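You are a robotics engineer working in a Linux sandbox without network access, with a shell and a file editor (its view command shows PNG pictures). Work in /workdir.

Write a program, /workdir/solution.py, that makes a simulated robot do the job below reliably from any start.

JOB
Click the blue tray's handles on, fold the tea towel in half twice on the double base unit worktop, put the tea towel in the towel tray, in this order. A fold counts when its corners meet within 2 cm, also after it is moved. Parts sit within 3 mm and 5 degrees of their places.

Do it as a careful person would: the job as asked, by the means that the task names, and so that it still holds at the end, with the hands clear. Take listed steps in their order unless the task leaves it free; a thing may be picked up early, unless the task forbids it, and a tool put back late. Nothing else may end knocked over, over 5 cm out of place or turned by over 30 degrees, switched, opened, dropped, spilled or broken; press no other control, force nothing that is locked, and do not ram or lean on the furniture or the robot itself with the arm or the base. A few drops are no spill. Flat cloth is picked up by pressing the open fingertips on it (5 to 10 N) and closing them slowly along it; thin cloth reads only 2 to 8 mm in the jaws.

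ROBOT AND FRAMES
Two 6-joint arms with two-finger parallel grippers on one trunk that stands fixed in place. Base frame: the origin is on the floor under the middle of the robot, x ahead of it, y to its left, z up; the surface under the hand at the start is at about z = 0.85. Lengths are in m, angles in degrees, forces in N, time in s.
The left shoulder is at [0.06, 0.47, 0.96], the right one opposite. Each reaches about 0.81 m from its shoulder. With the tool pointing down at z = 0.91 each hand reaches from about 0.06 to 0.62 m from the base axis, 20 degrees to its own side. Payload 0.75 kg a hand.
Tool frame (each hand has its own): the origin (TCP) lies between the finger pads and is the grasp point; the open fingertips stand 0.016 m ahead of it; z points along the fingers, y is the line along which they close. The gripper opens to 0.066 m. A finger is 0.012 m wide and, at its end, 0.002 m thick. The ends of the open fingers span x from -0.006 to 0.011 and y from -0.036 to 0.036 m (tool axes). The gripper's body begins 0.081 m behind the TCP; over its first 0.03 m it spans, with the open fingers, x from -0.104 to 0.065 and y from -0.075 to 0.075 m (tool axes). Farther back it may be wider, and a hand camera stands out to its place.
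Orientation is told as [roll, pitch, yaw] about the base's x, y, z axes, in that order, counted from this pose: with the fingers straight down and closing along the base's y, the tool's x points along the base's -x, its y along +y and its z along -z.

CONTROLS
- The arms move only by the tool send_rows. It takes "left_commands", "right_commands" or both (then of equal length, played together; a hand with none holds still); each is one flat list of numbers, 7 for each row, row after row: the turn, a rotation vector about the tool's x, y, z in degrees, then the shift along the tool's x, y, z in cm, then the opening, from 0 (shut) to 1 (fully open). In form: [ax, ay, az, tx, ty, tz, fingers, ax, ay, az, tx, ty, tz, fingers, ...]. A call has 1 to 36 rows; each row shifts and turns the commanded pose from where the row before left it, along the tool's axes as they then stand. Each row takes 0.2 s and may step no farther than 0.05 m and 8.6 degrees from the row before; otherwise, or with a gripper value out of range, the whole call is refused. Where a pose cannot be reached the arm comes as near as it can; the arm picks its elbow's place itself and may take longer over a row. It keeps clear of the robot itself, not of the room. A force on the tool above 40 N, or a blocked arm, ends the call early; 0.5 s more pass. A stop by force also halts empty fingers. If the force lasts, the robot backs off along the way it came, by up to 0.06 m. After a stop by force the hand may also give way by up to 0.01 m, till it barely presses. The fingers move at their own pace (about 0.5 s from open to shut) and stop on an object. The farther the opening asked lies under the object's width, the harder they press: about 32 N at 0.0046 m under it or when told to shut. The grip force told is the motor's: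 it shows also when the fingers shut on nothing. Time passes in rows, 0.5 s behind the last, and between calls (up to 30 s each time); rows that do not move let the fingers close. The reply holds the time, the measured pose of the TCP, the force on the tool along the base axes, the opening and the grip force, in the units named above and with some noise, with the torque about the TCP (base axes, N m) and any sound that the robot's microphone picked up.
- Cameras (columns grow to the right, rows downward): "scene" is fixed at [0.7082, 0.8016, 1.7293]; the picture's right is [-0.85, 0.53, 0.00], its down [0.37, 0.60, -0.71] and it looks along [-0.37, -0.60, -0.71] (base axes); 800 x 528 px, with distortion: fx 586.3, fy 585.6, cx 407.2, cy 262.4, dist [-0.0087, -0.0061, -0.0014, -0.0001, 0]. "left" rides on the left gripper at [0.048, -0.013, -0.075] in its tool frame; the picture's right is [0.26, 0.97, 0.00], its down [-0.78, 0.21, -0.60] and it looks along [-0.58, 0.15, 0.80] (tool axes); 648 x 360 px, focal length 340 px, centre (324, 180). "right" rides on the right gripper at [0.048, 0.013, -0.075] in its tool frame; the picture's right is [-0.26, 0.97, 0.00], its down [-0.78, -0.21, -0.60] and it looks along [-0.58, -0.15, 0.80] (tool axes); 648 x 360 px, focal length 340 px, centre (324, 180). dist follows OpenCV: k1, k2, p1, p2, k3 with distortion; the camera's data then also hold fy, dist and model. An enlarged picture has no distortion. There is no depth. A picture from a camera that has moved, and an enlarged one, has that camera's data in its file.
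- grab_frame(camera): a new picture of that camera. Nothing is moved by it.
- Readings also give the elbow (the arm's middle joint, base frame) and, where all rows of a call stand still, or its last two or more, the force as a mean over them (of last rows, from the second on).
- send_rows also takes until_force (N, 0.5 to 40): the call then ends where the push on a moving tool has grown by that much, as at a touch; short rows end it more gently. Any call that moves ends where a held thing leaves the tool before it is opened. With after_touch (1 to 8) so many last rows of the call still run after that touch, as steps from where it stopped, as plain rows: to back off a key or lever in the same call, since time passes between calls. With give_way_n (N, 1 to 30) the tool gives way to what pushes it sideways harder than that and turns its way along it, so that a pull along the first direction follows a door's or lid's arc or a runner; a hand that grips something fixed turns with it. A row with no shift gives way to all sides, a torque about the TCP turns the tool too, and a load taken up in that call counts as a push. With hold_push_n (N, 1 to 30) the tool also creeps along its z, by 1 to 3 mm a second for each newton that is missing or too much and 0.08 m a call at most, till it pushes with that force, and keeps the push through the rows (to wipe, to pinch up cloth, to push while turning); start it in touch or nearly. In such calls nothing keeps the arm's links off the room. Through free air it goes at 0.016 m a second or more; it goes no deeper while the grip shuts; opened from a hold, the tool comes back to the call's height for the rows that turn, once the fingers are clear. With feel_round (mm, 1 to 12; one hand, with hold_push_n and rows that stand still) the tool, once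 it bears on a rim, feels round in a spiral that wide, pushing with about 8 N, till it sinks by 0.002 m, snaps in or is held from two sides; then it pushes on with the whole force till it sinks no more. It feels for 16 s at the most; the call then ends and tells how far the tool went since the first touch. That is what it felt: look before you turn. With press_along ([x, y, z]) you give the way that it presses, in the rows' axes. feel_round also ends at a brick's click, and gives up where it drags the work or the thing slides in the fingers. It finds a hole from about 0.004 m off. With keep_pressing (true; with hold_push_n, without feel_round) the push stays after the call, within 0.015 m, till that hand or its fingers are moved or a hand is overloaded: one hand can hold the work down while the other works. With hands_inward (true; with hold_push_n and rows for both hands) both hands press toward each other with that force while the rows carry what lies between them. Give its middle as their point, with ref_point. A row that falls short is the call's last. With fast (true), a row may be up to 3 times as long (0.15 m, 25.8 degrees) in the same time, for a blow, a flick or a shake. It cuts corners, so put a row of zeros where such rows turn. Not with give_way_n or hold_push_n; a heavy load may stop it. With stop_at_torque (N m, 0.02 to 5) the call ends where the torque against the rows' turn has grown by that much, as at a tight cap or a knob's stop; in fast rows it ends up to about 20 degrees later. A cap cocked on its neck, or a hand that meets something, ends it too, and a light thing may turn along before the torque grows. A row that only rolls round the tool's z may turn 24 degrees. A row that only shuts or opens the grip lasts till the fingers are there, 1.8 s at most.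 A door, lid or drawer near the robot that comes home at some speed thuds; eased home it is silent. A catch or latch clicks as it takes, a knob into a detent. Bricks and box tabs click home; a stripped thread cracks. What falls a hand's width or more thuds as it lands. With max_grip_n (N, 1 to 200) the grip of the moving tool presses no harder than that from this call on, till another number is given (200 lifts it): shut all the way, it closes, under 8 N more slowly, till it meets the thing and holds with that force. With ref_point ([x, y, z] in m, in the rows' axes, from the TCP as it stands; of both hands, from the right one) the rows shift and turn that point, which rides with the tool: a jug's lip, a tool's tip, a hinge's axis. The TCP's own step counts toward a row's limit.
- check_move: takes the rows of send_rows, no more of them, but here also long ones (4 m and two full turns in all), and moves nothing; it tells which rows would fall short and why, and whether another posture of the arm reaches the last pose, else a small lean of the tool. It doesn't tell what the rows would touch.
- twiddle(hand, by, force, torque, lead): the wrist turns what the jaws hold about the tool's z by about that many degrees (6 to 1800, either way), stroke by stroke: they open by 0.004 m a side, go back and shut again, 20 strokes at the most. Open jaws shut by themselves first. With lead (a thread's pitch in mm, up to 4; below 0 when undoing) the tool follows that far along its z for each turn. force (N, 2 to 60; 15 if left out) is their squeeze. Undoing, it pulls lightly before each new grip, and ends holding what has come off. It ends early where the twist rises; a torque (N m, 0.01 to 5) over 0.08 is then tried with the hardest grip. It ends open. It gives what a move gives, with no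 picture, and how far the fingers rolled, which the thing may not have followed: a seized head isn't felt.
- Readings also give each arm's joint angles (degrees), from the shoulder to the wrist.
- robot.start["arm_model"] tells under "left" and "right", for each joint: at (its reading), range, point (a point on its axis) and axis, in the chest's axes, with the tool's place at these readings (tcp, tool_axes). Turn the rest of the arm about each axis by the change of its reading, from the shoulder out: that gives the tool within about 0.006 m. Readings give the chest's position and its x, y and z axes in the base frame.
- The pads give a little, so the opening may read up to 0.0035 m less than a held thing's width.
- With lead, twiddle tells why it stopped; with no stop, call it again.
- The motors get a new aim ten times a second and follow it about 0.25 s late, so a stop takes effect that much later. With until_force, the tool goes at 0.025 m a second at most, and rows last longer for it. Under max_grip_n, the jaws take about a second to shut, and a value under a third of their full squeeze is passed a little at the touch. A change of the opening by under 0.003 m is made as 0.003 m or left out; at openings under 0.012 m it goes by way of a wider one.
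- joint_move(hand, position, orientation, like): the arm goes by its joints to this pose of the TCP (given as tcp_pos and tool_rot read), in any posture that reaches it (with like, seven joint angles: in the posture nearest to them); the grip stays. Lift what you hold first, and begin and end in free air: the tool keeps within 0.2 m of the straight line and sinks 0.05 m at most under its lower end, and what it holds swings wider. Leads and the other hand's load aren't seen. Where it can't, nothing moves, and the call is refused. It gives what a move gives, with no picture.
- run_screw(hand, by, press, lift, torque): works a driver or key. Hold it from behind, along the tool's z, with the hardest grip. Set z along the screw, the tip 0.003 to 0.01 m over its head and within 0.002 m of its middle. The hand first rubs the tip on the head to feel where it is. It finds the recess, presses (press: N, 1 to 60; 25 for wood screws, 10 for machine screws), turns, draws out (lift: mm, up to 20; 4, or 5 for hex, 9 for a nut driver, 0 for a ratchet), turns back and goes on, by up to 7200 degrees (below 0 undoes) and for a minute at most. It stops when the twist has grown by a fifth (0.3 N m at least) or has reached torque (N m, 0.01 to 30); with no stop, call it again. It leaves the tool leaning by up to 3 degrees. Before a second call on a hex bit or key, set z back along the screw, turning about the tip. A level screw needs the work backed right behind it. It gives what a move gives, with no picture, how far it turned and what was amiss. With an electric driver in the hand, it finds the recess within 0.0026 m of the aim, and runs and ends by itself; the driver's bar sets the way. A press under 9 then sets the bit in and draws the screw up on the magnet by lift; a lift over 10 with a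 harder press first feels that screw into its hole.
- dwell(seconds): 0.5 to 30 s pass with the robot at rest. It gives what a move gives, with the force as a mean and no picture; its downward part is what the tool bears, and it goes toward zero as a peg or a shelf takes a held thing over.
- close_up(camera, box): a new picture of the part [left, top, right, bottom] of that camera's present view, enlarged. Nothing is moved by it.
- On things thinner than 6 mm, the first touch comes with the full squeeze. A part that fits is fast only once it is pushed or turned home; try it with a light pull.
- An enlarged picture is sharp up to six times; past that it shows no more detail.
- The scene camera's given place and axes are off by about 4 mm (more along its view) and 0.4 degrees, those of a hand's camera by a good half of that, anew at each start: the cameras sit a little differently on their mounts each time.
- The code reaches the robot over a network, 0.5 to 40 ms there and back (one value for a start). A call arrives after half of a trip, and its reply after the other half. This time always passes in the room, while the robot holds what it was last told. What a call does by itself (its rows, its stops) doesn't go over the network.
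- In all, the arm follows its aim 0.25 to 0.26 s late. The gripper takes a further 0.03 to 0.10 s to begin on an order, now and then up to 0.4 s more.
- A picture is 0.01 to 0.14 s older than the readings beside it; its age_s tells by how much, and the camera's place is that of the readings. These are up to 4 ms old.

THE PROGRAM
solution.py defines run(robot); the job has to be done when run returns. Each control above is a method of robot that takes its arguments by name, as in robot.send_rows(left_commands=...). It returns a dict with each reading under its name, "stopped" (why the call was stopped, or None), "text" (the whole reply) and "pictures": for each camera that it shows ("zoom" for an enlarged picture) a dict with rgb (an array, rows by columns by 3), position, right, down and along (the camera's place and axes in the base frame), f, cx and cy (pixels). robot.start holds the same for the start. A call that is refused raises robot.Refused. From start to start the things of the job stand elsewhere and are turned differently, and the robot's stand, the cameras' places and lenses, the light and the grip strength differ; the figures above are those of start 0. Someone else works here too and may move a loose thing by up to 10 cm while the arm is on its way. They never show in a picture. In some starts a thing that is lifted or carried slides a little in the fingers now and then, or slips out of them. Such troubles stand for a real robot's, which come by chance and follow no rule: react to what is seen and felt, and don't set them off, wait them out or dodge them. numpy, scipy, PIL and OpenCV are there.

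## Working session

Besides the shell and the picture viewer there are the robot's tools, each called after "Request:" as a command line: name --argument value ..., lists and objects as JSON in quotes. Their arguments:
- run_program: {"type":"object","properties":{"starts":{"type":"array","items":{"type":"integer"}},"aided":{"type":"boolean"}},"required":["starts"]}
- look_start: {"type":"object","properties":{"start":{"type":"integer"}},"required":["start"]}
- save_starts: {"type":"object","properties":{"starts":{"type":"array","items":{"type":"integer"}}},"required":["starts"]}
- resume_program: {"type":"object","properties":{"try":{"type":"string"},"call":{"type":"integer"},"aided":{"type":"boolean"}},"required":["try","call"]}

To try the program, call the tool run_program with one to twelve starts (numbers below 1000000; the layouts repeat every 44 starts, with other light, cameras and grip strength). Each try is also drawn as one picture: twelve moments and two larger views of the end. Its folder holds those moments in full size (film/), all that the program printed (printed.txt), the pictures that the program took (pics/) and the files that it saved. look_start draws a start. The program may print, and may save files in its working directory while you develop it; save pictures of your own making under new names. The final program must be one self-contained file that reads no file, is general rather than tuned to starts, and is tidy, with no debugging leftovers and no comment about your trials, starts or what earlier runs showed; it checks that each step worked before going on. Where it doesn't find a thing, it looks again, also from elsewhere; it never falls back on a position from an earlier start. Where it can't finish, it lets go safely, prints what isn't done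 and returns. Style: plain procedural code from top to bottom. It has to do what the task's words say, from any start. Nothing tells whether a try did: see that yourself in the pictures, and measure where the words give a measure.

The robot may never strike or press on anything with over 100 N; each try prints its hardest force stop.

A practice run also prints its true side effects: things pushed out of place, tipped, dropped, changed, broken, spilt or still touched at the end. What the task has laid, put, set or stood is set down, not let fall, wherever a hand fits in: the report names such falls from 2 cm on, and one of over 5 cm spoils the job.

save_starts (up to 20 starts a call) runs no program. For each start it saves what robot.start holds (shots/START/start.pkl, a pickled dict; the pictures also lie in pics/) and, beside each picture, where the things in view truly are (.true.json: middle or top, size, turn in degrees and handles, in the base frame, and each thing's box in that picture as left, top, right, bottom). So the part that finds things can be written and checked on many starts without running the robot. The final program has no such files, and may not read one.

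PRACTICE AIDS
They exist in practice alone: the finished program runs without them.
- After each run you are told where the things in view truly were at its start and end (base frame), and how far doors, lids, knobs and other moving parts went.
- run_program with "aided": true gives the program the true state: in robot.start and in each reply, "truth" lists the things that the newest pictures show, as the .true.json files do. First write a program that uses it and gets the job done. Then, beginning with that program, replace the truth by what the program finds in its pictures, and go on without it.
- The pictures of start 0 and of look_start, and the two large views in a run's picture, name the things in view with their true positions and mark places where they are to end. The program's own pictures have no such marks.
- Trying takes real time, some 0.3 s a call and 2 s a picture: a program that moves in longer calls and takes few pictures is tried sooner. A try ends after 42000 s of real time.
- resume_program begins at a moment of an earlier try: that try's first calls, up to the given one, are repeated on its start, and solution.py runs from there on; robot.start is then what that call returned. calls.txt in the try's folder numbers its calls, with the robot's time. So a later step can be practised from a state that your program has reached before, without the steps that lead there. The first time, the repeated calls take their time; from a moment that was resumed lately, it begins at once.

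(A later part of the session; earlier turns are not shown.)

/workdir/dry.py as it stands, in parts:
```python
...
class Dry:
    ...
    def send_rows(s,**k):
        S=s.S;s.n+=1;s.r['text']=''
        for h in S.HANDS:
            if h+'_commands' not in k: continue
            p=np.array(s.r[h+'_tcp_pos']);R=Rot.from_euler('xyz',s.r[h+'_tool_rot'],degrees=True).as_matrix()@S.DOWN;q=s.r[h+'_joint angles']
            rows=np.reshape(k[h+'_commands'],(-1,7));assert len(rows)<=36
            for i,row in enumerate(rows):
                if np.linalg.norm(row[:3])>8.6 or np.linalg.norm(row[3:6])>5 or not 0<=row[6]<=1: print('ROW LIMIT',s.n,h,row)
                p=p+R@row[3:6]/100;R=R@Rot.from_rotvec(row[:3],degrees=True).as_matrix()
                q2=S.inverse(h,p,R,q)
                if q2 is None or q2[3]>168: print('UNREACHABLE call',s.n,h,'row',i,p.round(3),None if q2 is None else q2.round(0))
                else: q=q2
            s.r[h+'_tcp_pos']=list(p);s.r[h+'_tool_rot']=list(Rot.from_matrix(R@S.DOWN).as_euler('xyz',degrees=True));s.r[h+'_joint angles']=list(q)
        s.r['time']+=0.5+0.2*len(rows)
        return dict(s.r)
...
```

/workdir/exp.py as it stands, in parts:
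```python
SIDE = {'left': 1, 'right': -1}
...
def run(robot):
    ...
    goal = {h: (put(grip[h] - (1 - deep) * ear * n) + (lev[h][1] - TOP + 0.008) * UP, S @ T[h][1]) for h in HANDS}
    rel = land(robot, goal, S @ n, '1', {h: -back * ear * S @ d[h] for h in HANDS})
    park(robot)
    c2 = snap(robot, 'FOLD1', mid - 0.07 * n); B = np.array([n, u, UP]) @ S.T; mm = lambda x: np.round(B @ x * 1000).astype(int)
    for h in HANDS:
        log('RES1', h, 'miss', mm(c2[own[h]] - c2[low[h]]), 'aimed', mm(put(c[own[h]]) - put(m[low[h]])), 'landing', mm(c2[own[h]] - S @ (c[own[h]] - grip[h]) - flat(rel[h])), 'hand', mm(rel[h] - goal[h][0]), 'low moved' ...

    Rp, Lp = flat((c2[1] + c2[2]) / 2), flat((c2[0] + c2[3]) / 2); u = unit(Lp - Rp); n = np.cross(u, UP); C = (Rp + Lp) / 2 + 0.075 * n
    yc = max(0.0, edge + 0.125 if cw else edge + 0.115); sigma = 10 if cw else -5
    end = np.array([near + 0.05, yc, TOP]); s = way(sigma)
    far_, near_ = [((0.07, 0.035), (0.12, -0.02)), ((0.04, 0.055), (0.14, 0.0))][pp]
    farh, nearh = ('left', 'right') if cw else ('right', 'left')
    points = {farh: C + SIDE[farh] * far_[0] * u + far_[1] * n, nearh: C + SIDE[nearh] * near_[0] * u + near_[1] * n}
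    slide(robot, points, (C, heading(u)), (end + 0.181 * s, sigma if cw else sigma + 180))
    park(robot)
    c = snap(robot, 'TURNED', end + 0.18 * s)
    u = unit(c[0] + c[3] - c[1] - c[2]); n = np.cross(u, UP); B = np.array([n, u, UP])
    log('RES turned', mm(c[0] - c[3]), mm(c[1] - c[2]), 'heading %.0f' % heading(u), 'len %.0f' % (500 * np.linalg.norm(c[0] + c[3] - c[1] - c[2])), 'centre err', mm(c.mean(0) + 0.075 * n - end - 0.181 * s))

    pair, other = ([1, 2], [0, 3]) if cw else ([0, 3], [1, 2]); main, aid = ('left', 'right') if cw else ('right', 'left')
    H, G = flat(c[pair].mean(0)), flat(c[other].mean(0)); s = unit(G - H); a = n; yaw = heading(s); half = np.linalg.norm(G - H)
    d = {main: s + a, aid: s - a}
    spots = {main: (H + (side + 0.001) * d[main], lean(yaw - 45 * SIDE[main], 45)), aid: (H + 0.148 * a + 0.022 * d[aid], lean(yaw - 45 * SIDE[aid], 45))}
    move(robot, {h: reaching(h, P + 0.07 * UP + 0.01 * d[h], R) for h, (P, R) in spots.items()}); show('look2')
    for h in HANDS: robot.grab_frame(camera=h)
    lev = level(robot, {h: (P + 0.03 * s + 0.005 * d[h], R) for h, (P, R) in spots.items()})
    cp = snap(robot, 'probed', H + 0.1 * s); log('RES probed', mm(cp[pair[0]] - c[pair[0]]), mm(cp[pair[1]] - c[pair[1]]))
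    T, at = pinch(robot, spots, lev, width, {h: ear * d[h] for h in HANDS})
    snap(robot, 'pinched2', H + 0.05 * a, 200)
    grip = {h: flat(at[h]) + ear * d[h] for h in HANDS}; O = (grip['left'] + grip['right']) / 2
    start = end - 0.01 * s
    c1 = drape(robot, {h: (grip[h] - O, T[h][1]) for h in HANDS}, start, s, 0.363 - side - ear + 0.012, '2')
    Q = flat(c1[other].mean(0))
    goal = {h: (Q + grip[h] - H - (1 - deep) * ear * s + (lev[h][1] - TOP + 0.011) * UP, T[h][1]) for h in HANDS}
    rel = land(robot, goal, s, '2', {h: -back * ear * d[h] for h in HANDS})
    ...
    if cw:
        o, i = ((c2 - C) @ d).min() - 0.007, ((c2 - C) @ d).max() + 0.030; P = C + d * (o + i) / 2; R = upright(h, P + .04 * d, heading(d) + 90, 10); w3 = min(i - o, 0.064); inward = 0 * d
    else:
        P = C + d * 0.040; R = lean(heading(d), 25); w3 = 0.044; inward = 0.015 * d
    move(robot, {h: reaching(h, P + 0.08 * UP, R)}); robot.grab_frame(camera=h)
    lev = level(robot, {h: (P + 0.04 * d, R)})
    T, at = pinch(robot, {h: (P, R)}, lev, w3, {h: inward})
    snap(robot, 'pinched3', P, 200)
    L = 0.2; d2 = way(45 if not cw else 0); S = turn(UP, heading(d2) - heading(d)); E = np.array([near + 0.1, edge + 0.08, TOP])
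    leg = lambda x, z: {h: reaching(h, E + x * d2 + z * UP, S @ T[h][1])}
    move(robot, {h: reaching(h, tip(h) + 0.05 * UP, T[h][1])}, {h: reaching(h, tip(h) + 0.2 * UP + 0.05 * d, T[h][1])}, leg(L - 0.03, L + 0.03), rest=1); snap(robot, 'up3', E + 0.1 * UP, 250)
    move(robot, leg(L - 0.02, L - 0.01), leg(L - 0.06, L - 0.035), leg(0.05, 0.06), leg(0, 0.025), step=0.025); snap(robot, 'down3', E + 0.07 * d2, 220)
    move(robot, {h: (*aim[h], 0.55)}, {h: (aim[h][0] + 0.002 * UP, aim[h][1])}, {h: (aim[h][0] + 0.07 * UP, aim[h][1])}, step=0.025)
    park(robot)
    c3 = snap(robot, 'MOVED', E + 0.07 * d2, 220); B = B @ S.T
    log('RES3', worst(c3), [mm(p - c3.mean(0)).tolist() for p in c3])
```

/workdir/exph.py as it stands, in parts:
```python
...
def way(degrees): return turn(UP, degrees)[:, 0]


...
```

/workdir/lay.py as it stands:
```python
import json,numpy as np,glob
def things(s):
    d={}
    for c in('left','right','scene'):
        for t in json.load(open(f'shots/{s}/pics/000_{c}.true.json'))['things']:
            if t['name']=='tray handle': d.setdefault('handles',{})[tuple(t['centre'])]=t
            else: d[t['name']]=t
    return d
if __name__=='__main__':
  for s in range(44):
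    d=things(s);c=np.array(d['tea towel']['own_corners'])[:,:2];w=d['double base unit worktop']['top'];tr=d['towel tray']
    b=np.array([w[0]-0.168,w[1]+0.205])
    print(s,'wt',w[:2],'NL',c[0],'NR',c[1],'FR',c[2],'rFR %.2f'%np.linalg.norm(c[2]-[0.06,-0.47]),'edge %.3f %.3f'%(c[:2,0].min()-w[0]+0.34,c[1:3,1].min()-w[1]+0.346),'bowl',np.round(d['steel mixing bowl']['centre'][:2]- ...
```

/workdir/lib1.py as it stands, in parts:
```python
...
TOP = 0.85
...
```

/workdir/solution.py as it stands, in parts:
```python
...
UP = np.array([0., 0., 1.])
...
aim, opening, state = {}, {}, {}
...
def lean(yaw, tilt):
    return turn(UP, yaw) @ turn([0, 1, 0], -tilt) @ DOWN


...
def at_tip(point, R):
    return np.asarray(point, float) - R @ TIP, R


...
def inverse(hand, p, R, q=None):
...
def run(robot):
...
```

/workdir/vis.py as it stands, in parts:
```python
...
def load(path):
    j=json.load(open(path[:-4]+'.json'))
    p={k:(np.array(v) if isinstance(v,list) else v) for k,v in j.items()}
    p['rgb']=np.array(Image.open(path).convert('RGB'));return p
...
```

```bash
cd /workdir; cat > dry2.py <<'E'
import sys,os,importlib,numpy as np
from dry import Dry
import solution as S
for st in map(int,sys.argv[1:]):
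    importlib.reload(S);rb=Dry(st,S);G={}
    def snap(robot,tag,P,w=330):
        L=sys._getframe(1).f_locals;UP=S.UP
        if tag=='half1':
            s=L['start'];y=np.array([0,1,0]);G['c']=np.array([s+.17*y,s-.19*y,s-.198*y,s+.165*y])
        if tag=='TURNED':
            e,s=L['end'],L['s'];u=s if L['cw'] else -s;n=np.cross(u,UP);C=e+.181*s-.075*n;G['c']=np.array([C+.181*u,C-.181*u,C-.181*u,C+.181*u])
        if tag=='half2':
            q=L['start']+L['held']['left'][0]*0;a=np.cross(L['n'],UP)*(1 if (st//44)%2==0 else -1);G['c']=np.array([q-.075*a]*4)
        return G.get('c')
    S.snap=snap
    os.makedirs(f'/tmp/d_start{st}',exist_ok=True);os.chdir(f'/tmp/d_start{st}');print('--',st);S.run(rb);print('calls',rb.n,'t',rb.r['time'])
E
python3 dry2.py 0 58 121 151 202 261 271 324 363 425 444 493 2>&1 | awk '/UNREACH/{k=$3" "$4; if(k==p) next; p=k} {print}' | cut -c1-150
```

```text
-- 0
calls 46 t 76.19999999999999
-- 58
UNREACHABLE call 23 left row 1 [0.363 0.103 0.864] None
UNREACHABLE call 24 left row 0 [0.361 0.103 0.894] None
calls 46 t 75.59999999999998
-- 121
calls 46 t 76.60000000000001
-- 151
calls 46 t 75.19999999999999
-- 202
UNREACHABLE call 24 right row 0 [ 0.366 -0.044  0.893] None
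UNREACHABLE call 25 right row 3 [ 0.334 -0.053  0.87 ] None
UNREACHABLE call 26 right row 0 [ 0.333 -0.055  0.86 ] None
UNREACHABLE call 28 right row 2 [ 0.347 -0.043  0.947] None
UNREACHABLE call 29 right row 3 [ 0.309 -0.049  1.183] None
UNREACHABLE call 30 right row 0 [ 0.464 -0.021  0.994] None
UNREACHABLE call 34 right row 1 [ 0.304 -0.104  0.973] None
UNREACHABLE call 35 right row 0 [ 0.285 -0.181  1.051] None
UNREACHABLE call 36 right row 0 [0.313 0.055 0.927] None
UNREACHABLE call 37 right row 0 [0.329 0.042 0.874] None
UNREACHABLE call 38 right row 0 [0.327 0.042 0.865] None
UNREACHABLE call 39 right row 0 [0.327 0.042 0.895] None
UNREACHABLE call 40 right row 0 [0.311 0.054 0.896] None
UNREACHABLE call 41 right row 0 [0.295 0.066 0.862] None
UNREACHABLE call 42 right row 0 [0.294 0.064 0.852] None
UNREACHABLE call 43 right row 0 [0.294 0.064 0.877] None
UNREACHABLE call 44 right row 0 [ 0.527 -0.083  1.076] None
UNREACHABLE call 45 right row 0 [ 0.358 -0.079  0.892] None
UNREACHABLE call 46 right row 0 [ 0.347 -0.099  0.977] None
calls 46 t 75.6
-- 261
calls 46 t 76.2
-- 271
calls 46 t 77.0
-- 324
UNREACHABLE call 23 left row 1 [0.363 0.103 0.864] None
UNREACHABLE call 24 left row 0 [0.361 0.103 0.894] None
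calls 46 t 76.19999999999999
-- 363
calls 46 t 76.19999999999999
-- 425
UNREACHABLE call 23 left row 1 [0.363 0.05  0.864] None
calls 46 t 73.79999999999998
-- 444
calls 46 t 75.79999999999998
-- 493
calls 46 t 75.0
```

```bash
cd /workdir; cat > ik.py <<'E'
import sys,os,pickle,numpy as np,solution as S
from solution import *
np.set_printoptions(precision=1,suppress=True)
st=pickle.load(open('shots/0/start.pkl','rb'));state.update(st)
print(np.array(st['arm_model']['left']['range']).T)
for h,P,yaw in(('left',[.363,.103,.85],-50),('left',[.33,.103,.85],-50),('left',[.33,.06,.85],-45),('left',[.363,.05,.85],-35),('right',[.33,-.05,.85],55),('right',[.33,-.05,.85],45)):
  for t in(30,35,40,45,50):
    q=None
    for tt in range(0,t+1,5):
        q2=inverse(h,*at_tip(P,lean(yaw,tt)),q); q=q2 if q2 is not None else q
    print(h,P,yaw,t,q2)
E
python3 ik.py
```

```text
[[-175. -104.    0.    2. -175. -105. -175.]
 [ 175.   70.    0.  178.  175.  126.  175.]]
left [0.363, 0.103, 0.85] -50 30 [ 50.6  16.4   0.  113.3  -0.8  20.4   1.2]
left [0.363, 0.103, 0.85] -50 35 [ 50.6  15.3   0.  117.6  -1.6  12.2   2. ]
left [0.363, 0.103, 0.85] -50 40 [ 50.6  14.7   0.  121.5  -4.9   3.9   5.3]
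left [0.363, 0.103, 0.85] -50 45 [ 50.6  14.6   0.  125.2   4.8  -4.8  -4.4]
left [0.363, 0.103, 0.85] -50 50 [ 50.7  15.1   0.  128.4   2.2 -13.5  -1.7]
left [0.33, 0.103, 0.85] -50 30 [ 54.7  13.4   0.  118.   -7.2  18.8  10.9]
left [0.33, 0.103, 0.85] -50 35 [ 54.9  12.4   0.  122.1 -14.9  11.   18.6]
left [0.33, 0.103, 0.85] -50 40 [ 55.2  11.9   0.  126.  -55.1   4.   58.9]
left [0.33, 0.103, 0.85] -50 45 [  55.4   12.     0.   129.6 -148.8    7.4  152.8]
left [0.33, 0.103, 0.85] -50 50 [  55.6   12.7    0.   132.8 -164.1   15.8  168.3]
left [0.33, 0.06, 0.85] -45 30 [ 59.7  19.    0.  109.1 -18.1  23.9  29.4]
left [0.33, 0.06, 0.85] -45 35 [ 60.3  17.9   0.  113.3 -30.9  17.1  42.3]
left [0.33, 0.06, 0.85] -45 40 [ 61.   17.3   0.  117.2 -57.   12.1  68.8]
left [0.33, 0.06, 0.85] -45 45 [ 61.6  17.2   0.  120.8 -98.2  11.8 110.3]
left [0.33, 0.06, 0.85] -45 50 [  62.2   17.6    0.   124.  -127.5   16.6  139.9]
left [0.363, 0.05, 0.85] -35 30 [ 58.8  23.7   0.  101.1 -24.1  29.6  42.1]
left [0.363, 0.05, 0.85] -35 35 [ 59.7  22.6   0.  105.3 -36.3  23.9  54.5]
left [0.363, 0.05, 0.85] -35 40 [ 60.7  21.9   0.  109.2 -54.8  19.9  73.3]
left [0.363, 0.05, 0.85] -35 45 [ 61.6  21.8   0.  112.8 -79.   18.8  97.8]
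left [0.363, 0.05, 0.85] -35 50 [  62.5   22.1    0.   115.9 -101.9   21.2  121.2]
right [0.33, -0.05, 0.85] 55 30 [ 57.9  19.8   0.  107.6  -3.7  22.7   5.8]
right [0.33, -0.05, 0.85] 55 35 [ 58.   18.6   0.  112.   -6.7  14.5   8.8]
right [0.33, -0.05, 0.85] 55 40 [ 58.1  17.9   0.  116.1 -17.5   6.4  19.7]
right [0.33, -0.05, 0.85] 55 45 [ 58.2  17.7   0.  119.8  41.5  -3.4 -39.3]
right [0.33, -0.05, 0.85] 55 50 [ 58.4  18.1   0.  123.1  13.4 -11.4 -11. ]
right [0.33, -0.05, 0.85] 45 30 [ 60.4  20.3   0.  106.9 -18.3  24.9  30.1]
right [0.33, -0.05, 0.85] 45 35 [ 61.1  19.1   0.  111.2 -30.5  18.2  42.5]
right [0.33, -0.05, 0.85] 45 40 [ 61.7  18.5   0.  115.1 -54.5  13.1  66.7]
right [0.33, -0.05, 0.85] 45 45 [ 62.4  18.3   0.  118.7 -93.   12.2 105.5]
right [0.33, -0.05, 0.85] 45 50 [  63.    18.7    0.   122.  -123.4   16.5  136.3]
```

```bash
cd /workdir; python3 - <<'E'
s=open('exp.py').read()
s=s.replace("""    yc = max(0.0, edge + 0.125 if cw else edge + 0.115); sigma = 10 if cw else -5
    end = np.array([near + 0.05, yc, TOP]); s = way(sigma)
""","""    yc = max(-0.01, edge + 0.105) if cw else max(0.0, edge + 0.115); sigma = 35 if cw else -5
    end = np.array([near + (0.075 if cw else 0.05), yc, TOP]); s = way(sigma)
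""")
s=s.replace("""    spots = {main: (H + (side + 0.001) * d[main], lean(yaw - 45 * SIDE[main], 45)), aid: (H + 0.148 * a + 0.022 * d[aid], lean(yaw - 45 * SIDE[aid], 45))}
""","""    spots = {main: (H + (side + 0.001) * d[main], lean(yaw - 45 * SIDE[main], 45 if cw else 28)), aid: (H + 0.148 * a + 0.022 * d[aid], lean(yaw - 45 * SIDE[aid], 45))}
    if not cw:
        spots[aid] = H + 0.128 * a + 0.028 * s, lean(yaw - 78 * SIDE[aid], 45); d[aid] = 1.38 * s - 0.3 * a
""")
s=s.replace("""(P + 0.03 * s + 0.005 * d[h], R) for h, (P, R) in spots.items()})
    cp""","""(P + 0.03 * s, R) for h, (P, R) in spots.items()})
    cp""")
s=s.replace("d2 = way(45 if not cw else 0)","d2 = way(45 if not cw else -10)").replace("E = np.array([near + 0.1, edge + 0.08, TOP])","E = np.array([near + 0.06, edge + (0.13 if cw else 0.05), TOP])")
open('exp.py','w').write(s)
s=open('dry.py').read()
s=s.replace("else: q=q2","""else:
                    if abs(q2[5])<11: print('SINGULAR call',s.n,h,'row',i,p.round(3),q2.round(0))
                    q=q2""")
open('dry.py','w').write(s)
s=open('dry2.py').read()
s=s.replace("q=L['start']+L['held']['left'][0]*0","q=L['start']")
open('dry2.py','w').write(s)
E
cat lib1.py exph.py exp.py > solution.py; python3 dry2.py 0 58 121 151 202 261 271 324 363 425 444 493 2>&1 | awk '/UNREACH|SING/{k=$1" "$3" "$4; if(k==p) next; p=k} {print}' | cut -c1-150
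```

```text
-- 0
calls 46 t 75.00000000000001
-- 58
calls 46 t 75.39999999999999
-- 121
calls 46 t 75.8
-- 151
calls 46 t 74.8
-- 202
calls 46 t 74.60000000000001
-- 261
calls 46 t 75.60000000000001
-- 271
calls 46 t 76.0
-- 324
calls 46 t 76.0
-- 363
calls 46 t 75.4
-- 425
calls 46 t 74.19999999999999
-- 444
calls 46 t 74.80000000000001
-- 493
calls 46 t 74.79999999999998
```

Request:
run_program --starts '[0,58,121,151,202,261,271,324,363,425,444,493]' --aided true

```text
start 0: the program ran to its end; ended at 87 s after 77 calls; force stops 0; side effects: none; picture: runs/016_start0/film.png
truly, at the start (base frame, m): towel tray middle [0.385, -0.274, 0.876], turned -87.0 degrees; tray handle middle [0.372, -0.219, 0.877], turned -91.0 degrees; tray handle middle [0.377, -0.309, 0.877], turned -83.0 degrees; tea towel middle [0.467, 0.098, 0.851], its own corners [[0.305, 0.292, 0.855], [0.31, -0.071, 0.854], [0.611, -0.084, 0.852], [0.606, 0.28, 0.851]], 100% lying open; double base unit worktop top [0.598, 0.235, 0.85], turned -90.0 degrees; cloth tray top [0.385, -0.274, 0.854], turned -87.0 degrees; kettle switch middle [0.6, -0.319, 0.888], turned to 0.0 degrees (shut 0.0, open 14.0); mug middle [0.59, -0.49, 0.897], turned -120.0 degrees; kettle lid middle [0.709, -0.303, 1.065], turned to -0.0 degrees (shut 0.0, open 82.0); electric kettle middle [0.699, -0.33, 0.964], turned -110.0 degrees; kettle base middle [0.71, -0.3, 0.861], turned -110.0 degrees; tumbler middle [0.62, -0.65, 0.896], turned -90.0 degrees
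truly, at the end (base frame, m): towel tray middle [0.385, -0.273, 0.876], turned -87.0 degrees; tray handle middle [0.369, -0.17, 0.877], turned -87.0 degrees; tray handle middle [0.373, -0.192, 0.877], turned -86.0 degrees; tea towel middle [0.382, 0.007, 0.86], its own corners [[0.298, 0.042, 0.851], [0.298, -0.004, 0.876], [0.29, 0.017, 0.851], [0.294, 0.018, 0.851]], 25% lying open; double base unit worktop top [0.598, 0.235, 0.85], turned -90.0 degrees; cloth tray top [0.385, -0.273, 0.854], turned -87.0 degrees; steel mixing bowl middle [0.43, 0.441, 0.912], turned -90.0 degrees; kettle switch middle [0.6, -0.319, 0.888], turned to 0.0 degrees (shut 0.0, open 14.0); kettle lid middle [0.709, -0.303, 1.065], turned to -0.0 degrees (shut 0.0, open 82.0); mug middle [0.59, -0.49, 0.897], turned -120.0 degrees; electric kettle middle [0.699, -0.33, 0.964], turned -110.0 degrees
truly, parts that move: kettle switch turns from 0 (shut) to 14 (open) degrees: 0 at the start, 0 to 0 on the way, 0 at the end; kettle lid turns from 0 (shut) to 82 (open) degrees: -0 at the start, -0 to -0 on the way, -0 at the end; food waste caddy lid turns from 0 (shut) to 108 (open) degrees: -0 at the start, -0 to -0 on the way, -0 at the end; left double base unit door turns from 0 (shut) to 108 (open) degrees: 0 at the start, 0 to 0 on the way, 0 at the end; food waste caddy handle turns from -94 (shut) to 94 (open) degrees: -94 at the start, -94 to -94 on the way, -94 at the end

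start 58: the program ran to its end; ended at 82 s after 77 calls; force stops 0; side effects: mixing bowl was pushed out of place; picture: runs/016_start58/film.png
truly, at the start (base frame, m): towel tray middle [0.42, -0.204, 0.876], turned 93.0 degrees; tray handle middle [0.432, -0.259, 0.877], turned 89.0 degrees; tray handle middle [0.428, -0.169, 0.877], turned 97.0 degrees; tea towel middle [0.45, 0.138, 0.851], its own corners [[0.278, 0.323, 0.855], [0.303, -0.04, 0.854], [0.603, -0.036, 0.852], [0.579, 0.327, 0.851]], 100% lying open; double base unit worktop top [0.598, 0.285, 0.85], turned -90.0 degrees; cloth tray top [0.42, -0.204, 0.854], turned 93.0 degrees; kettle switch middle [0.6, -0.269, 0.888], turned to 0.0 degrees (shut 0.0, open 14.0); kettle lid middle [0.709, -0.253, 1.065], turned to -0.0 degrees (shut 0.0, open 82.0); mug middle [0.59, -0.44, 0.897], turned -120.0 degrees; electric kettle middle [0.699, -0.28, 0.964], turned -110.0 degrees
truly, at the end (base frame, m): towel tray middle [0.42, -0.204, 0.876], turned 93.0 degrees; tray handle middle [0.432, -0.259, 0.877], turned 89.0 degrees; tray handle middle [0.428, -0.169, 0.877], turned 97.0 degrees; tea towel middle [0.324, 0.277, 0.857], its own corners [[0.235, 0.362, 0.814], [0.244, 0.267, 0.803], [0.434, 0.171, 0.852], [0.258, 0.26, 0.857]], 35% lying open; double base unit worktop top [0.598, 0.285, 0.85], turned -90.0 degrees; cloth tray top [0.42, -0.204, 0.854], turned 93.0 degrees; kettle switch middle [0.6, -0.269, 0.888], turned to 0.0 degrees (shut 0.0, open 14.0); steel mixing bowl middle [0.488, 0.576, 0.912], turned -51.0 degrees; mug middle [0.59, -0.44, 0.897], turned -120.0 degrees; kettle lid middle [0.709, -0.253, 1.065], turned to -0.0 degrees (shut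 0.0, open 82.0)
truly, parts that move: kettle switch turns from 0 (shut) to 14 (open) degrees: 0 at the start, 0 to 0 on the way, 0 at the end; kettle lid turns from 0 (shut) to 82 (open) degrees: -0 at the start, -0 to -0 on the way, -0 at the end; food waste caddy lid turns from 0 (shut) to 108 (open) degrees: -0 at the start, -0 to -0 on the way, -0 at the end; food waste caddy handle turns from -94 (shut) to 94 (open) degrees: -94 at the start, -94 to -94 on the way, -94 at the end

start 121: the program ran to its end; ended at 83 s after 77 calls; force stops 0; side effects: none; picture: runs/016_start121/film.png
truly, at the start (base frame, m): towel tray middle [0.447, -0.378, 0.876], turned -93.0 degrees; tray handle middle [0.44, -0.322, 0.877], turned -97.0 degrees; tray handle middle [0.435, -0.412, 0.877], turned -89.0 degrees; tea towel middle [0.566, -0.008, 0.851], its own corners [[0.39, 0.173, 0.855], [0.422, -0.188, 0.854], [0.723, -0.178, 0.852], [0.691, 0.184, 0.851]], 100% lying open; double base unit worktop top [0.648, 0.135, 0.85], turned -90.0 degrees; cloth tray top [0.447, -0.378, 0.854], turned -93.0 degrees; steel mixing bowl middle [0.48, 0.34, 0.912], turned -90.0 degrees; kettle switch middle [0.65, -0.419, 0.888], turned to 0.0 degrees (shut 0.0, open 14.0); kettle lid middle [0.759, -0.403, 1.065], turned to -0.0 degrees (shut 0.0, open 82.0); food waste caddy lid middle [0.779, 0.33, 1.045], turned to -0.0 degrees (shut 0.0, open 108.0); mug middle [0.64, -0.59, 0.897], turned -120.0 degrees; electric kettle middle [0.749, -0.43, 0.964], turned -110.0 degrees; food waste caddy middle [0.78, 0.33, 0.944], turned -90.0 degrees
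truly, at the end (base frame, m): towel tray middle [0.447, -0.378, 0.876], turned -93.0 degrees; tray handle middle [0.44, -0.322, 0.877], turned -97.0 degrees; tray handle middle [0.435, -0.412, 0.877], turned -89.0 degrees; tea towel middle [0.427, -0.084, 0.86], its own corners [[0.345, -0.044, 0.859], [0.346, -0.066, 0.887], [0.331, -0.079, 0.875], [0.34, -0.075, 0.851]], 24% lying open; double base unit worktop top [0.648, 0.135, 0.85], turned -90.0 degrees; cloth tray top [0.447, -0.378, 0.854], turned -93.0 degrees; steel mixing bowl middle [0.48, 0.34, 0.912], turned -90.0 degrees
truly, parts that move: kettle switch turns from 0 (shut) to 14 (open) degrees: 0 at the start, 0 to 0 on the way, 0 at the end; kettle lid turns from 0 (shut) to 82 (open) degrees: -0 at the start, -0 to -0 on the way, -0 at the end; food waste caddy lid turns from 0 (shut) to 108 (open) degrees: -0 at the start, -0 to -0 on the way, -0 at the end; food waste caddy handle turns from -94 (shut) to 94 (open) degrees: -94 at the start, -94 to -94 on the way, -94 at the end

start 151: the program ran to its end; ended at 82 s after 77 calls; force stops 0; side effects: none; picture: runs/016_start151/film.png
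truly, at the start (base frame, m): towel tray middle [0.451, -0.293, 0.876], turned -89.0 degrees; tray handle middle [0.44, -0.238, 0.877], turned -93.0 degrees; tray handle middle [0.442, -0.328, 0.877], turned -85.0 degrees; tea towel middle [0.523, 0.084, 0.851], its own corners [[0.352, 0.269, 0.855], [0.376, -0.093, 0.854], [0.676, -0.09, 0.852], [0.653, 0.273, 0.851]], 100% lying open; double base unit worktop top [0.648, 0.235, 0.85], turned -90.0 degrees; cloth tray top [0.451, -0.293, 0.854], turned -89.0 degrees; kettle switch middle [0.65, -0.319, 0.888], turned to 0.0 degrees (shut 0.0, open 14.0); mug middle [0.64, -0.49, 0.897], turned -120.0 degrees; kettle lid middle [0.759, -0.303, 1.065], turned to -0.0 degrees (shut 0.0, open 82.0); electric kettle middle [0.749, -0.33, 0.964], turned -110.0 degrees
truly, at the end (base frame, m): towel tray middle [0.451, -0.293, 0.876], turned -89.0 degrees; tray handle middle [0.44, -0.238, 0.877], turned -93.0 degrees; tray handle middle [0.442, -0.328, 0.877], turned -85.0 degrees; tea towel middle [0.426, -0.013, 0.864], its own corners [[0.336, -0.083, 0.866], [0.373, -0.012, 0.851], [0.336, -0.045, 0.856], [0.345, -0.079, 0.867]], 23% lying open; double base unit worktop top [0.648, 0.235, 0.85], turned -90.0 degrees; cloth tray top [0.451, -0.293, 0.854], turned -89.0 degrees; steel mixing bowl middle [0.48, 0.44, 0.912], turned -90.0 degrees; kettle switch middle [0.65, -0.319, 0.888], turned to 0.0 degrees (shut 0.0, open 14.0)
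truly, parts that move: kettle switch turns from 0 (shut) to 14 (open) degrees: 0 at the start, 0 to 0 on the way, 0 at the end; kettle lid turns from 0 (shut) to 82 (open) degrees: -0 at the start, -0 to -0 on the way, -0 at the end; food waste caddy lid turns from 0 (shut) to 108 (open) degrees: -0 at the start, -0 to -0 on the way, -0 at the end; food waste caddy handle turns from -94 (shut) to 94 (open) degrees: -94 at the start, -94 to -94 on the way, -94 at the end

start 202: the program ran to its end; ended at 85 s after 77 calls; force stops 0; side effects: none; picture: runs/016_start202/film.png
truly, at the start (base frame, m): towel tray middle [0.403, -0.327, 0.876], turned -88.0 degrees; tray handle middle [0.391, -0.272, 0.877], turned -92.0 degrees; tray handle middle [0.393, -0.362, 0.877], turned -84.0 degrees; tea towel middle [0.425, 0.027, 0.851], its own corners [[0.249, 0.208, 0.855], [0.281, -0.154, 0.854], [0.582, -0.143, 0.852], [0.55, 0.219, 0.851]], 100% lying open; double base unit worktop top [0.598, 0.185, 0.85], turned -90.0 degrees; cloth tray top [0.403, -0.327, 0.854], turned -88.0 degrees; kettle switch middle [0.6, -0.369, 0.888], turned to 0.0 degrees (shut 0.0, open 14.0); kettle lid middle [0.709, -0.353, 1.065], turned to -0.0 degrees (shut 0.0, open 82.0); steel mixing bowl middle [0.43, 0.39, 0.912], turned -90.0 degrees
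truly, at the end (base frame, m): towel tray middle [0.402, -0.327, 0.876], turned -88.0 degrees; tray handle middle [0.39, -0.273, 0.877], turned -92.0 degrees; tray handle middle [0.393, -0.362, 0.877], turned -84.0 degrees; tea towel middle [0.344, -0.034, 0.864], its own corners [[0.328, 0.009, 0.855], [0.284, -0.042, 0.87], [0.363, -0.029, 0.863], [0.283, -0.066, 0.851]], 22% lying open; double base unit worktop top [0.598, 0.185, 0.85], turned -90.0 degrees; cloth tray top [0.402, -0.327, 0.854], turned -88.0 degrees; steel mixing bowl middle [0.43, 0.39, 0.912], turned -90.0 degrees; kettle switch middle [0.6, -0.369, 0.888], turned to 0.0 degrees (shut 0.0, open 14.0); kettle lid middle [0.709, -0.353, 1.065], turned to -0.0 degrees (shut 0.0, open 82.0)
truly, parts that move: kettle switch turns from 0 (shut) to 14 (open) degrees: 0 at the start, 0 to 0 on the way, 0 at the end; kettle lid turns from 0 (shut) to 82 (open) degrees: -0 at the start, -0 to -0 on the way, -0 at the end; left double base unit door turns from 0 (shut) to 108 (open) degrees: 0 at the start, 0 to 0 on the way, 0 at the end; right double base unit door turns from 0 (shut) to 108 (open) degrees: 0 at the start, 0 to 0 on the way, 0 at the end; food waste caddy lid turns from 0 (shut) to 108 (open) degrees: -0 at the start, -0 to -0 on the way, -0 at the end; food waste caddy handle turns from -94 (shut) to 94 (open) degrees: -94 at the start, -94 to -94 on the way, -94 at the end

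start 261: the program ran to its end; ended at 89 s after 77 calls; force stops 0; side effects: mixing bowl was pushed out of place; picture: runs/016_start261/film.png
truly, at the start (base frame, m): towel tray middle [0.429, -0.327, 0.876], turned 82.0 degrees; tray handle middle [0.431, -0.383, 0.877], turned 78.0 degrees; tray handle middle [0.444, -0.294, 0.877], turned 86.0 degrees; tea towel middle [0.522, 0.085, 0.851], its own corners [[0.355, 0.275, 0.855], [0.37, -0.088, 0.854], [0.67, -0.093, 0.852], [0.656, 0.27, 0.851]], 100% lying open; double base unit worktop top [0.648, 0.235, 0.85], turned -90.0 degrees; cloth tray top [0.429, -0.327, 0.854], turned 82.0 degrees; kettle switch middle [0.65, -0.319, 0.888], turned to 0.0 degrees (shut 0.0, open 14.0)
truly, at the end (base frame, m): towel tray middle [0.429, -0.327, 0.876], turned 82.0 degrees; tray handle middle [0.431, -0.383, 0.877], turned 78.0 degrees; tray handle middle [0.444, -0.294, 0.877], turned 86.0 degrees; tea towel middle [0.367, 0.238, 0.861], its own corners [[0.246, 0.267, 0.809], [0.278, 0.173, 0.794], [0.474, 0.122, 0.852], [0.281, 0.238, 0.852]], 31% lying open; double base unit worktop top [0.648, 0.235, 0.85], turned -90.0 degrees; cloth tray top [0.429, -0.327, 0.854], turned 82.0 degrees; steel mixing bowl middle [0.541, 0.505, 0.913], turned -66.0 degrees; kettle switch middle [0.65, -0.319, 0.888], turned to 0.0 degrees (shut 0.0, open 14.0)
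truly, parts that move: kettle switch turns from 0 (shut) to 14 (open) degrees: 0 at the start, 0 to 0 on the way, 0 at the end; food waste caddy lid turns from 0 (shut) to 108 (open) degrees: -0 at the start, -0 to -0 on the way, -0 at the end; kettle lid turns from 0 (shut) to 82 (open) degrees: -0 at the start, -0 to -0 on the way, -0 at the end; food waste caddy handle turns from -94 (shut) to 94 (open) degrees: -94 at the start, -94 to -94 on the way, -94 at the end; right double base unit door turns from 0 (shut) to 108 (open) degrees: 0 at the start, 0 to 0 on the way, 0 at the end; left double base unit door turns from 0 (shut) to 108 (open) degrees: 0 at the start, 0 to 0 on the way, 0 at the end

start 271: the program ran to its end; ended at 92 s after 77 calls; force stops 0; side effects: none; picture: runs/016_start271/film.png
truly, at the start (base frame, m): towel tray middle [0.45, -0.37, 0.876], turned -90.0 degrees; tray handle middle [0.44, -0.315, 0.877], turned -94.0 degrees; tray handle middle [0.44, -0.405, 0.877], turned -86.0 degrees; tea towel middle [0.487, 0.007, 0.851], its own corners [[0.314, 0.191, 0.855], [0.341, -0.171, 0.854], [0.641, -0.166, 0.852], [0.615, 0.197, 0.851]], 100% lying open; double base unit worktop top [0.648, 0.135, 0.85], turned -90.0 degrees; cloth tray top [0.45, -0.37, 0.854], turned -90.0 degrees; kettle switch middle [0.65, -0.419, 0.888], turned to 0.0 degrees (shut 0.0, open 14.0); mug middle [0.64, -0.59, 0.897], turned -120.0 degrees; kettle lid middle [0.759, -0.403, 1.065], turned to -0.0 degrees (shut 0.0, open 82.0); steel mixing bowl middle [0.48, 0.34, 0.912], turned -90.0 degrees; electric kettle middle [0.749, -0.43, 0.964], turned -110.0 degrees
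truly, at the end (base frame, m): towel tray middle [0.45, -0.37, 0.876], turned -90.0 degrees; tray handle middle [0.44, -0.315, 0.877], turned -94.0 degrees; tray handle middle [0.44, -0.405, 0.877], turned -86.0 degrees; tea towel middle [0.427, -0.099, 0.863], its own corners [[0.345, -0.068, 0.851], [0.362, -0.071, 0.875], [0.342, -0.02, 0.873], [0.336, -0.077, 0.851]], 23% lying open; double base unit worktop top [0.648, 0.135, 0.85], turned -90.0 degrees; cloth tray top [0.45, -0.37, 0.854], turned -90.0 degrees; steel mixing bowl middle [0.48, 0.34, 0.912], turned -90.0 degrees; kettle switch middle [0.65, -0.419, 0.888], turned to 0.0 degrees (shut 0.0, open 14.0)
truly, parts that move: kettle switch turns from 0 (shut) to 14 (open) degrees: 0 at the start, 0 to 0 on the way, 0 at the end; kettle lid turns from 0 (shut) to 82 (open) degrees: -0 at the start, -0 to -0 on the way, -0 at the end; right double base unit door turns from 0 (shut) to 108 (open) degrees: 0 at the start, 0 to 0 on the way, 0 at the end; food waste caddy lid turns from 0 (shut) to 108 (open) degrees: -0 at the start, -0 to -0 on the way, -0 at the end; food waste caddy handle turns from -94 (shut) to 94 (open) degrees: -94 at the start, -94 to -94 on the way, -94 at the end

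start 324: the program ran to its end; ended at 84 s after 77 calls; force stops 0; side effects: none; picture: runs/016_start324/film.png
truly, at the start (base frame, m): towel tray middle [0.389, -0.316, 0.876], turned 98.0 degrees; tray handle middle [0.407, -0.37, 0.877], turned 94.0 degrees; tray handle middle [0.394, -0.28, 0.877], turned 102.0 degrees; tea towel middle [0.431, 0.144, 0.851], its own corners [[0.268, 0.337, 0.855], [0.275, -0.026, 0.854], [0.576, -0.036, 0.852], [0.569, 0.327, 0.851]], 100% lying open; double base unit worktop top [0.598, 0.285, 0.85], turned -90.0 degrees; cloth tray top [0.389, -0.316, 0.854], turned 98.0 degrees; mug middle [0.59, -0.44, 0.897], turned -120.0 degrees; kettle switch middle [0.6, -0.269, 0.888], turned to 0.0 degrees (shut 0.0, open 14.0); kettle lid middle [0.709, -0.253, 1.065], turned to -0.0 degrees (shut 0.0, open 82.0); tumbler middle [0.62, -0.6, 0.896], turned -90.0 degrees; electric kettle middle [0.699, -0.28, 0.964], turned -110.0 degrees; top drawer middle [0.528, -0.375, 0.726], slid to 0.0 (shut 0.0, open 0.565); kettle base middle [0.71, -0.25, 0.861], turned -110.0 degrees; printed measuring jug middle [0.81, -0.55, 0.922], turned -70.0 degrees
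truly, at the end (base frame, m): towel tray middle [0.389, -0.316, 0.876], turned 98.0 degrees; tray handle middle [0.407, -0.37, 0.877], turned 94.0 degrees; tray handle middle [0.394, -0.28, 0.877], turned 102.0 degrees; tea towel middle [0.357, 0.009, 0.865], its own corners [[0.28, -0.031, 0.875], [0.315, -0.044, 0.853], [0.306, -0.036, 0.854], [0.303, -0.043, 0.876]], 20% lying open; double base unit worktop top [0.598, 0.285, 0.85], turned -90.0 degrees; cloth tray top [0.389, -0.316, 0.854], turned 98.0 degrees; steel mixing bowl middle [0.43, 0.49, 0.912], turned -90.0 degrees; kettle switch middle [0.6, -0.269, 0.888], turned to 0.0 degrees (shut 0.0, open 14.0); mug middle [0.59, -0.44, 0.897], turned -120.0 degrees; kettle lid middle [0.709, -0.253, 1.065], turned to -0.0 degrees (shut 0.0, open 82.0); electric kettle middle [0.699, -0.28, 0.964], turned -110.0 degrees; top drawer middle [0.528, -0.375, 0.726], slid to 0.0 (shut 0.0, open 0.565)
truly, parts that move: kettle switch turns from 0 (shut) to 14 (open) degrees: 0 at the start, 0 to 0 on the way, 0 at the end; kettle lid turns from 0 (shut) to 82 (open) degrees: -0 at the start, -0 to -0 on the way, -0 at the end; top drawer slides from 0 (shut) to 565 (open) mm: 0 at the start, 0 to 0 on the way, 0 at the end; right double base unit door turns from 0 (shut) to 108 (open) degrees: 0 at the start, 0 to 0 on the way, 0 at the end; left double base unit door turns from 0 (shut) to 108 (open) degrees: 0 at the start, 0 to 0 on the way, 0 at the end; food waste caddy lid turns from 0 (shut) to 108 (open) degrees: -0 at the start, -0 to -0 on the way, -0 at the end; food waste caddy handle turns from -94 (shut) to 94 (open) degrees: -94 at the start, -94 to -94 on the way, -94 at the end

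start 363: the program ran to its end; ended at 83 s after 77 calls; force stops 0; side effects: none; picture: runs/016_start363/film.png
truly, at the start (base frame, m): towel tray middle [0.437, -0.336, 0.876], turned -83.0 degrees; tray handle middle [0.421, -0.283, 0.877], turned -87.0 degrees; tray handle middle [0.432, -0.372, 0.877], turned -79.0 degrees; tea towel middle [0.556, 0.041, 0.851], its own corners [[0.379, 0.221, 0.855], [0.414, -0.141, 0.854], [0.715, -0.128, 0.852], [0.678, 0.233, 0.851]], 100% lying open; double base unit worktop top [0.648, 0.185, 0.85], turned -90.0 degrees; cloth tray top [0.437, -0.336, 0.854], turned -83.0 degrees; kettle switch middle [0.65, -0.369, 0.888], turned to 0.0 degrees (shut 0.0, open 14.0); kettle lid middle [0.759, -0.353, 1.065], turned to -0.0 degrees (shut 0.0, open 82.0); mug middle [0.64, -0.54, 0.897], turned -120.0 degrees; electric kettle middle [0.749, -0.38, 0.964], turned -110.0 degrees; steel mixing bowl middle [0.48, 0.39, 0.912], turned -90.0 degrees
truly, at the end (base frame, m): towel tray middle [0.437, -0.336, 0.876], turned -83.0 degrees; tray handle middle [0.421, -0.283, 0.877], turned -87.0 degrees; tray handle middle [0.432, -0.372, 0.877], turned -79.0 degrees; tea towel middle [0.424, -0.034, 0.862], its own corners [[0.303, 0.014, 0.858], [0.363, -0.006, 0.862], [0.359, -0.014, 0.863], [0.378, -0.02, 0.853]], 24% lying open; double base unit worktop top [0.648, 0.185, 0.85], turned -90.0 degrees; cloth tray top [0.437, -0.336, 0.854], turned -83.0 degrees; steel mixing bowl middle [0.48, 0.39, 0.912], turned -90.0 degrees; kettle switch middle [0.65, -0.369, 0.888], turned to 0.0 degrees (shut 0.0, open 14.0)
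truly, parts that move: kettle switch turns from 0 (shut) to 14 (open) degrees: 0 at the start, 0 to 0 on the way, 0 at the end; kettle lid turns from 0 (shut) to 82 (open) degrees: -0 at the start, -0 to -0 on the way, -0 at the end; food waste caddy lid turns from 0 (shut) to 108 (open) degrees: -0 at the start, -0 to -0 on the way, -0 at the end; left double base unit door turns from 0 (shut) to 108 (open) degrees: 0 at the start, 0 to 0 on the way, 0 at the end; food waste caddy handle turns from -94 (shut) to 94 (open) degrees: -94 at the start, -94 to -94 on the way, -94 at the end

start 425: the program ran to its end; ended at 81 s after 77 calls; force stops 0; side effects: none; picture: runs/016_start425/film.png
truly, at the start (base frame, m): towel tray middle [0.378, -0.387, 0.876], turned -92.0 degrees; tray handle middle [0.37, -0.332, 0.877], turned -96.0 degrees; tray handle middle [0.367, -0.422, 0.877], turned -88.0 degrees; tea towel middle [0.443, 0.002, 0.851], its own corners [[0.273, 0.189, 0.855], [0.294, -0.174, 0.854], [0.595, -0.173, 0.852], [0.574, 0.19, 0.851]], 100% lying open; double base unit worktop top [0.598, 0.135, 0.85], turned -90.0 degrees; cloth tray top [0.378, -0.387, 0.854], turned -92.0 degrees; steel mixing bowl middle [0.43, 0.34, 0.912], turned -90.0 degrees; food waste caddy lid middle [0.729, 0.33, 1.045], turned to -0.0 degrees (shut 0.0, open 108.0); food waste caddy middle [0.73, 0.33, 0.944], turned -90.0 degrees; kettle switch middle [0.6, -0.419, 0.888], turned to 0.0 degrees (shut 0.0, open 14.0); kettle lid middle [0.709, -0.403, 1.065], turned to -0.0 degrees (shut 0.0, open 82.0)
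truly, at the end (base frame, m): towel tray middle [0.378, -0.387, 0.876], turned -92.0 degrees; tray handle middle [0.37, -0.332, 0.877], turned -96.0 degrees; tray handle middle [0.367, -0.422, 0.877], turned -88.0 degrees; tea towel middle [0.37, -0.118, 0.868], its own corners [[0.278, -0.188, 0.865], [0.391, -0.035, 0.852], [0.264, -0.192, 0.856], [0.303, -0.171, 0.855]], 21% lying open; double base unit worktop top [0.598, 0.135, 0.85], turned -90.0 degrees; cloth tray top [0.378, -0.387, 0.854], turned -92.0 degrees; steel mixing bowl middle [0.431, 0.368, 0.912], turned -96.0 degrees; kettle switch middle [0.6, -0.419, 0.888], turned to 0.0 degrees (shut 0.0, open 14.0)
truly, parts that move: food waste caddy lid turns from 0 (shut) to 108 (open) degrees: -0 at the start, -0 to -0 on the way, -0 at the end; kettle switch turns from 0 (shut) to 14 (open) degrees: 0 at the start, 0 to 0 on the way, 0 at the end; kettle lid turns from 0 (shut) to 82 (open) degrees: -0 at the start, -0 to -0 on the way, -0 at the end; right double base unit door turns from 0 (shut) to 108 (open) degrees: 0 at the start, 0 to 0 on the way, 0 at the end

start 444: the program ran to its end; ended at 93 s after 77 calls; force stops 0; side effects: mixing bowl was pushed out of place; picture: runs/016_start444/film.png
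truly, at the start (base frame, m): towel tray middle [0.375, -0.277, 0.876], turned -91.0 degrees; tray handle middle [0.366, -0.222, 0.877], turned -95.0 degrees; tray handle middle [0.364, -0.312, 0.877], turned -87.0 degrees; tea towel middle [0.432, 0.088, 0.851], its own corners [[0.262, 0.275, 0.855], [0.283, -0.088, 0.854], [0.584, -0.087, 0.852], [0.563, 0.276, 0.851]], 100% lying open; double base unit worktop top [0.598, 0.235, 0.85], turned -90.0 degrees; cloth tray top [0.375, -0.277, 0.854], turned -91.0 degrees; kettle switch middle [0.6, -0.319, 0.888], turned to 0.0 degrees (shut 0.0, open 14.0); kettle lid middle [0.709, -0.303, 1.065], turned to -0.0 degrees (shut 0.0, open 82.0)
truly, at the end (base frame, m): towel tray middle [0.375, -0.277, 0.876], turned -91.0 degrees; tray handle middle [0.366, -0.222, 0.877], turned -95.0 degrees; tray handle middle [0.364, -0.312, 0.877], turned -87.0 degrees; tea towel middle [0.39, 0.112, 0.86], its own corners [[0.321, 0.242, 0.853], [0.33, 0.227, 0.851], [0.324, -0.047, 0.853], [0.326, 0.158, 0.866]], 38% lying open; double base unit worktop top [0.598, 0.235, 0.85], turned -90.0 degrees; steel mixing bowl middle [0.47, 0.446, 0.912], turned -55.0 degrees; kettle switch middle [0.6, -0.319, 0.888], turned to 0.0 degrees (shut 0.0, open 14.0)
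truly, parts that move: kettle switch turns from 0 (shut) to 14 (open) degrees: 0 at the start, 0 to 0 on the way, 0 at the end; kettle lid turns from 0 (shut) to 82 (open) degrees: -0 at the start, -0 to -0 on the way, -0 at the end; left double base unit door turns from 0 (shut) to 108 (open) degrees: 0 at the start, 0 to 0 on the way, 0 at the end; right double base unit door turns from 0 (shut) to 108 (open) degrees: 0 at the start, 0 to 0 on the way, 0 at the end; food waste caddy lid turns from 0 (shut) to 108 (open) degrees: -0 at the start, -0 to -0 on the way, -0 at the end; food waste caddy handle turns from -94 (shut) to 94 (open) degrees: -94 at the start, -94 to -94 on the way, -94 at the end

start 493: the program ran to its end; ended at 84 s after 77 calls; force stops 0; side effects: none; picture: runs/016_start493/film.png
truly, at the start (base frame, m): towel tray middle [0.384, -0.285, 0.876], turned -86.0 degrees; tray handle middle [0.37, -0.23, 0.877], turned -90.0 degrees; tray handle middle [0.377, -0.32, 0.877], turned -82.0 degrees; tea towel middle [0.494, 0.096, 0.851], its own corners [[0.317, 0.276, 0.855], [0.352, -0.086, 0.854], [0.652, -0.072, 0.852], [0.618, 0.289, 0.851]], 100% lying open; double base unit worktop top [0.598, 0.235, 0.85], turned -90.0 degrees; cloth tray top [0.384, -0.285, 0.854], turned -86.0 degrees; kettle switch middle [0.6, -0.319, 0.888], turned to 0.0 degrees (shut 0.0, open 14.0)
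truly, at the end (base frame, m): towel tray middle [0.384, -0.285, 0.876], turned -86.0 degrees; tray handle middle [0.37, -0.23, 0.877], turned -90.0 degrees; tray handle middle [0.377, -0.32, 0.877], turned -82.0 degrees; tea towel middle [0.36, -0.012, 0.869], its own corners [[0.283, -0.08, 0.876], [0.362, 0.068, 0.854], [0.26, -0.073, 0.852], [0.296, -0.061, 0.864]], 24% lying open; double base unit worktop top [0.598, 0.235, 0.85], turned -90.0 degrees; cloth tray top [0.384, -0.285, 0.854], turned -86.0 degrees; steel mixing bowl middle [0.43, 0.44, 0.912], turned -90.0 degrees; kettle switch middle [0.6, -0.319, 0.888], turned to 0.0 degrees (shut 0.0, open 14.0); kettle lid middle [0.709, -0.303, 1.065], turned to -0.0 degrees (shut 0.0, open 82.0); mug middle [0.59, -0.49, 0.897], turned -120.0 degrees; electric kettle middle [0.699, -0.33, 0.964], turned -110.0 degrees
truly, parts that move: kettle switch turns from 0 (shut) to 14 (open) degrees: 0 at the start, 0 to 0 on the way, 0 at the end; food waste caddy lid turns from 0 (shut) to 108 (open) degrees: -0 at the start, -0 to -0 on the way, -0 at the end; kettle lid turns from 0 (shut) to 82 (open) degrees: -0 at the start, -0 to -0 on the way, -0 at the end; left double base unit door turns from 0 (shut) to 108 (open) degrees: 0 at the start, 0 to 0 on the way, 0 at the end; food waste caddy handle turns from -94 (shut) to 94 (open) degrees: -94 at the start, -94 to -94 on the way, -94 at the end
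```

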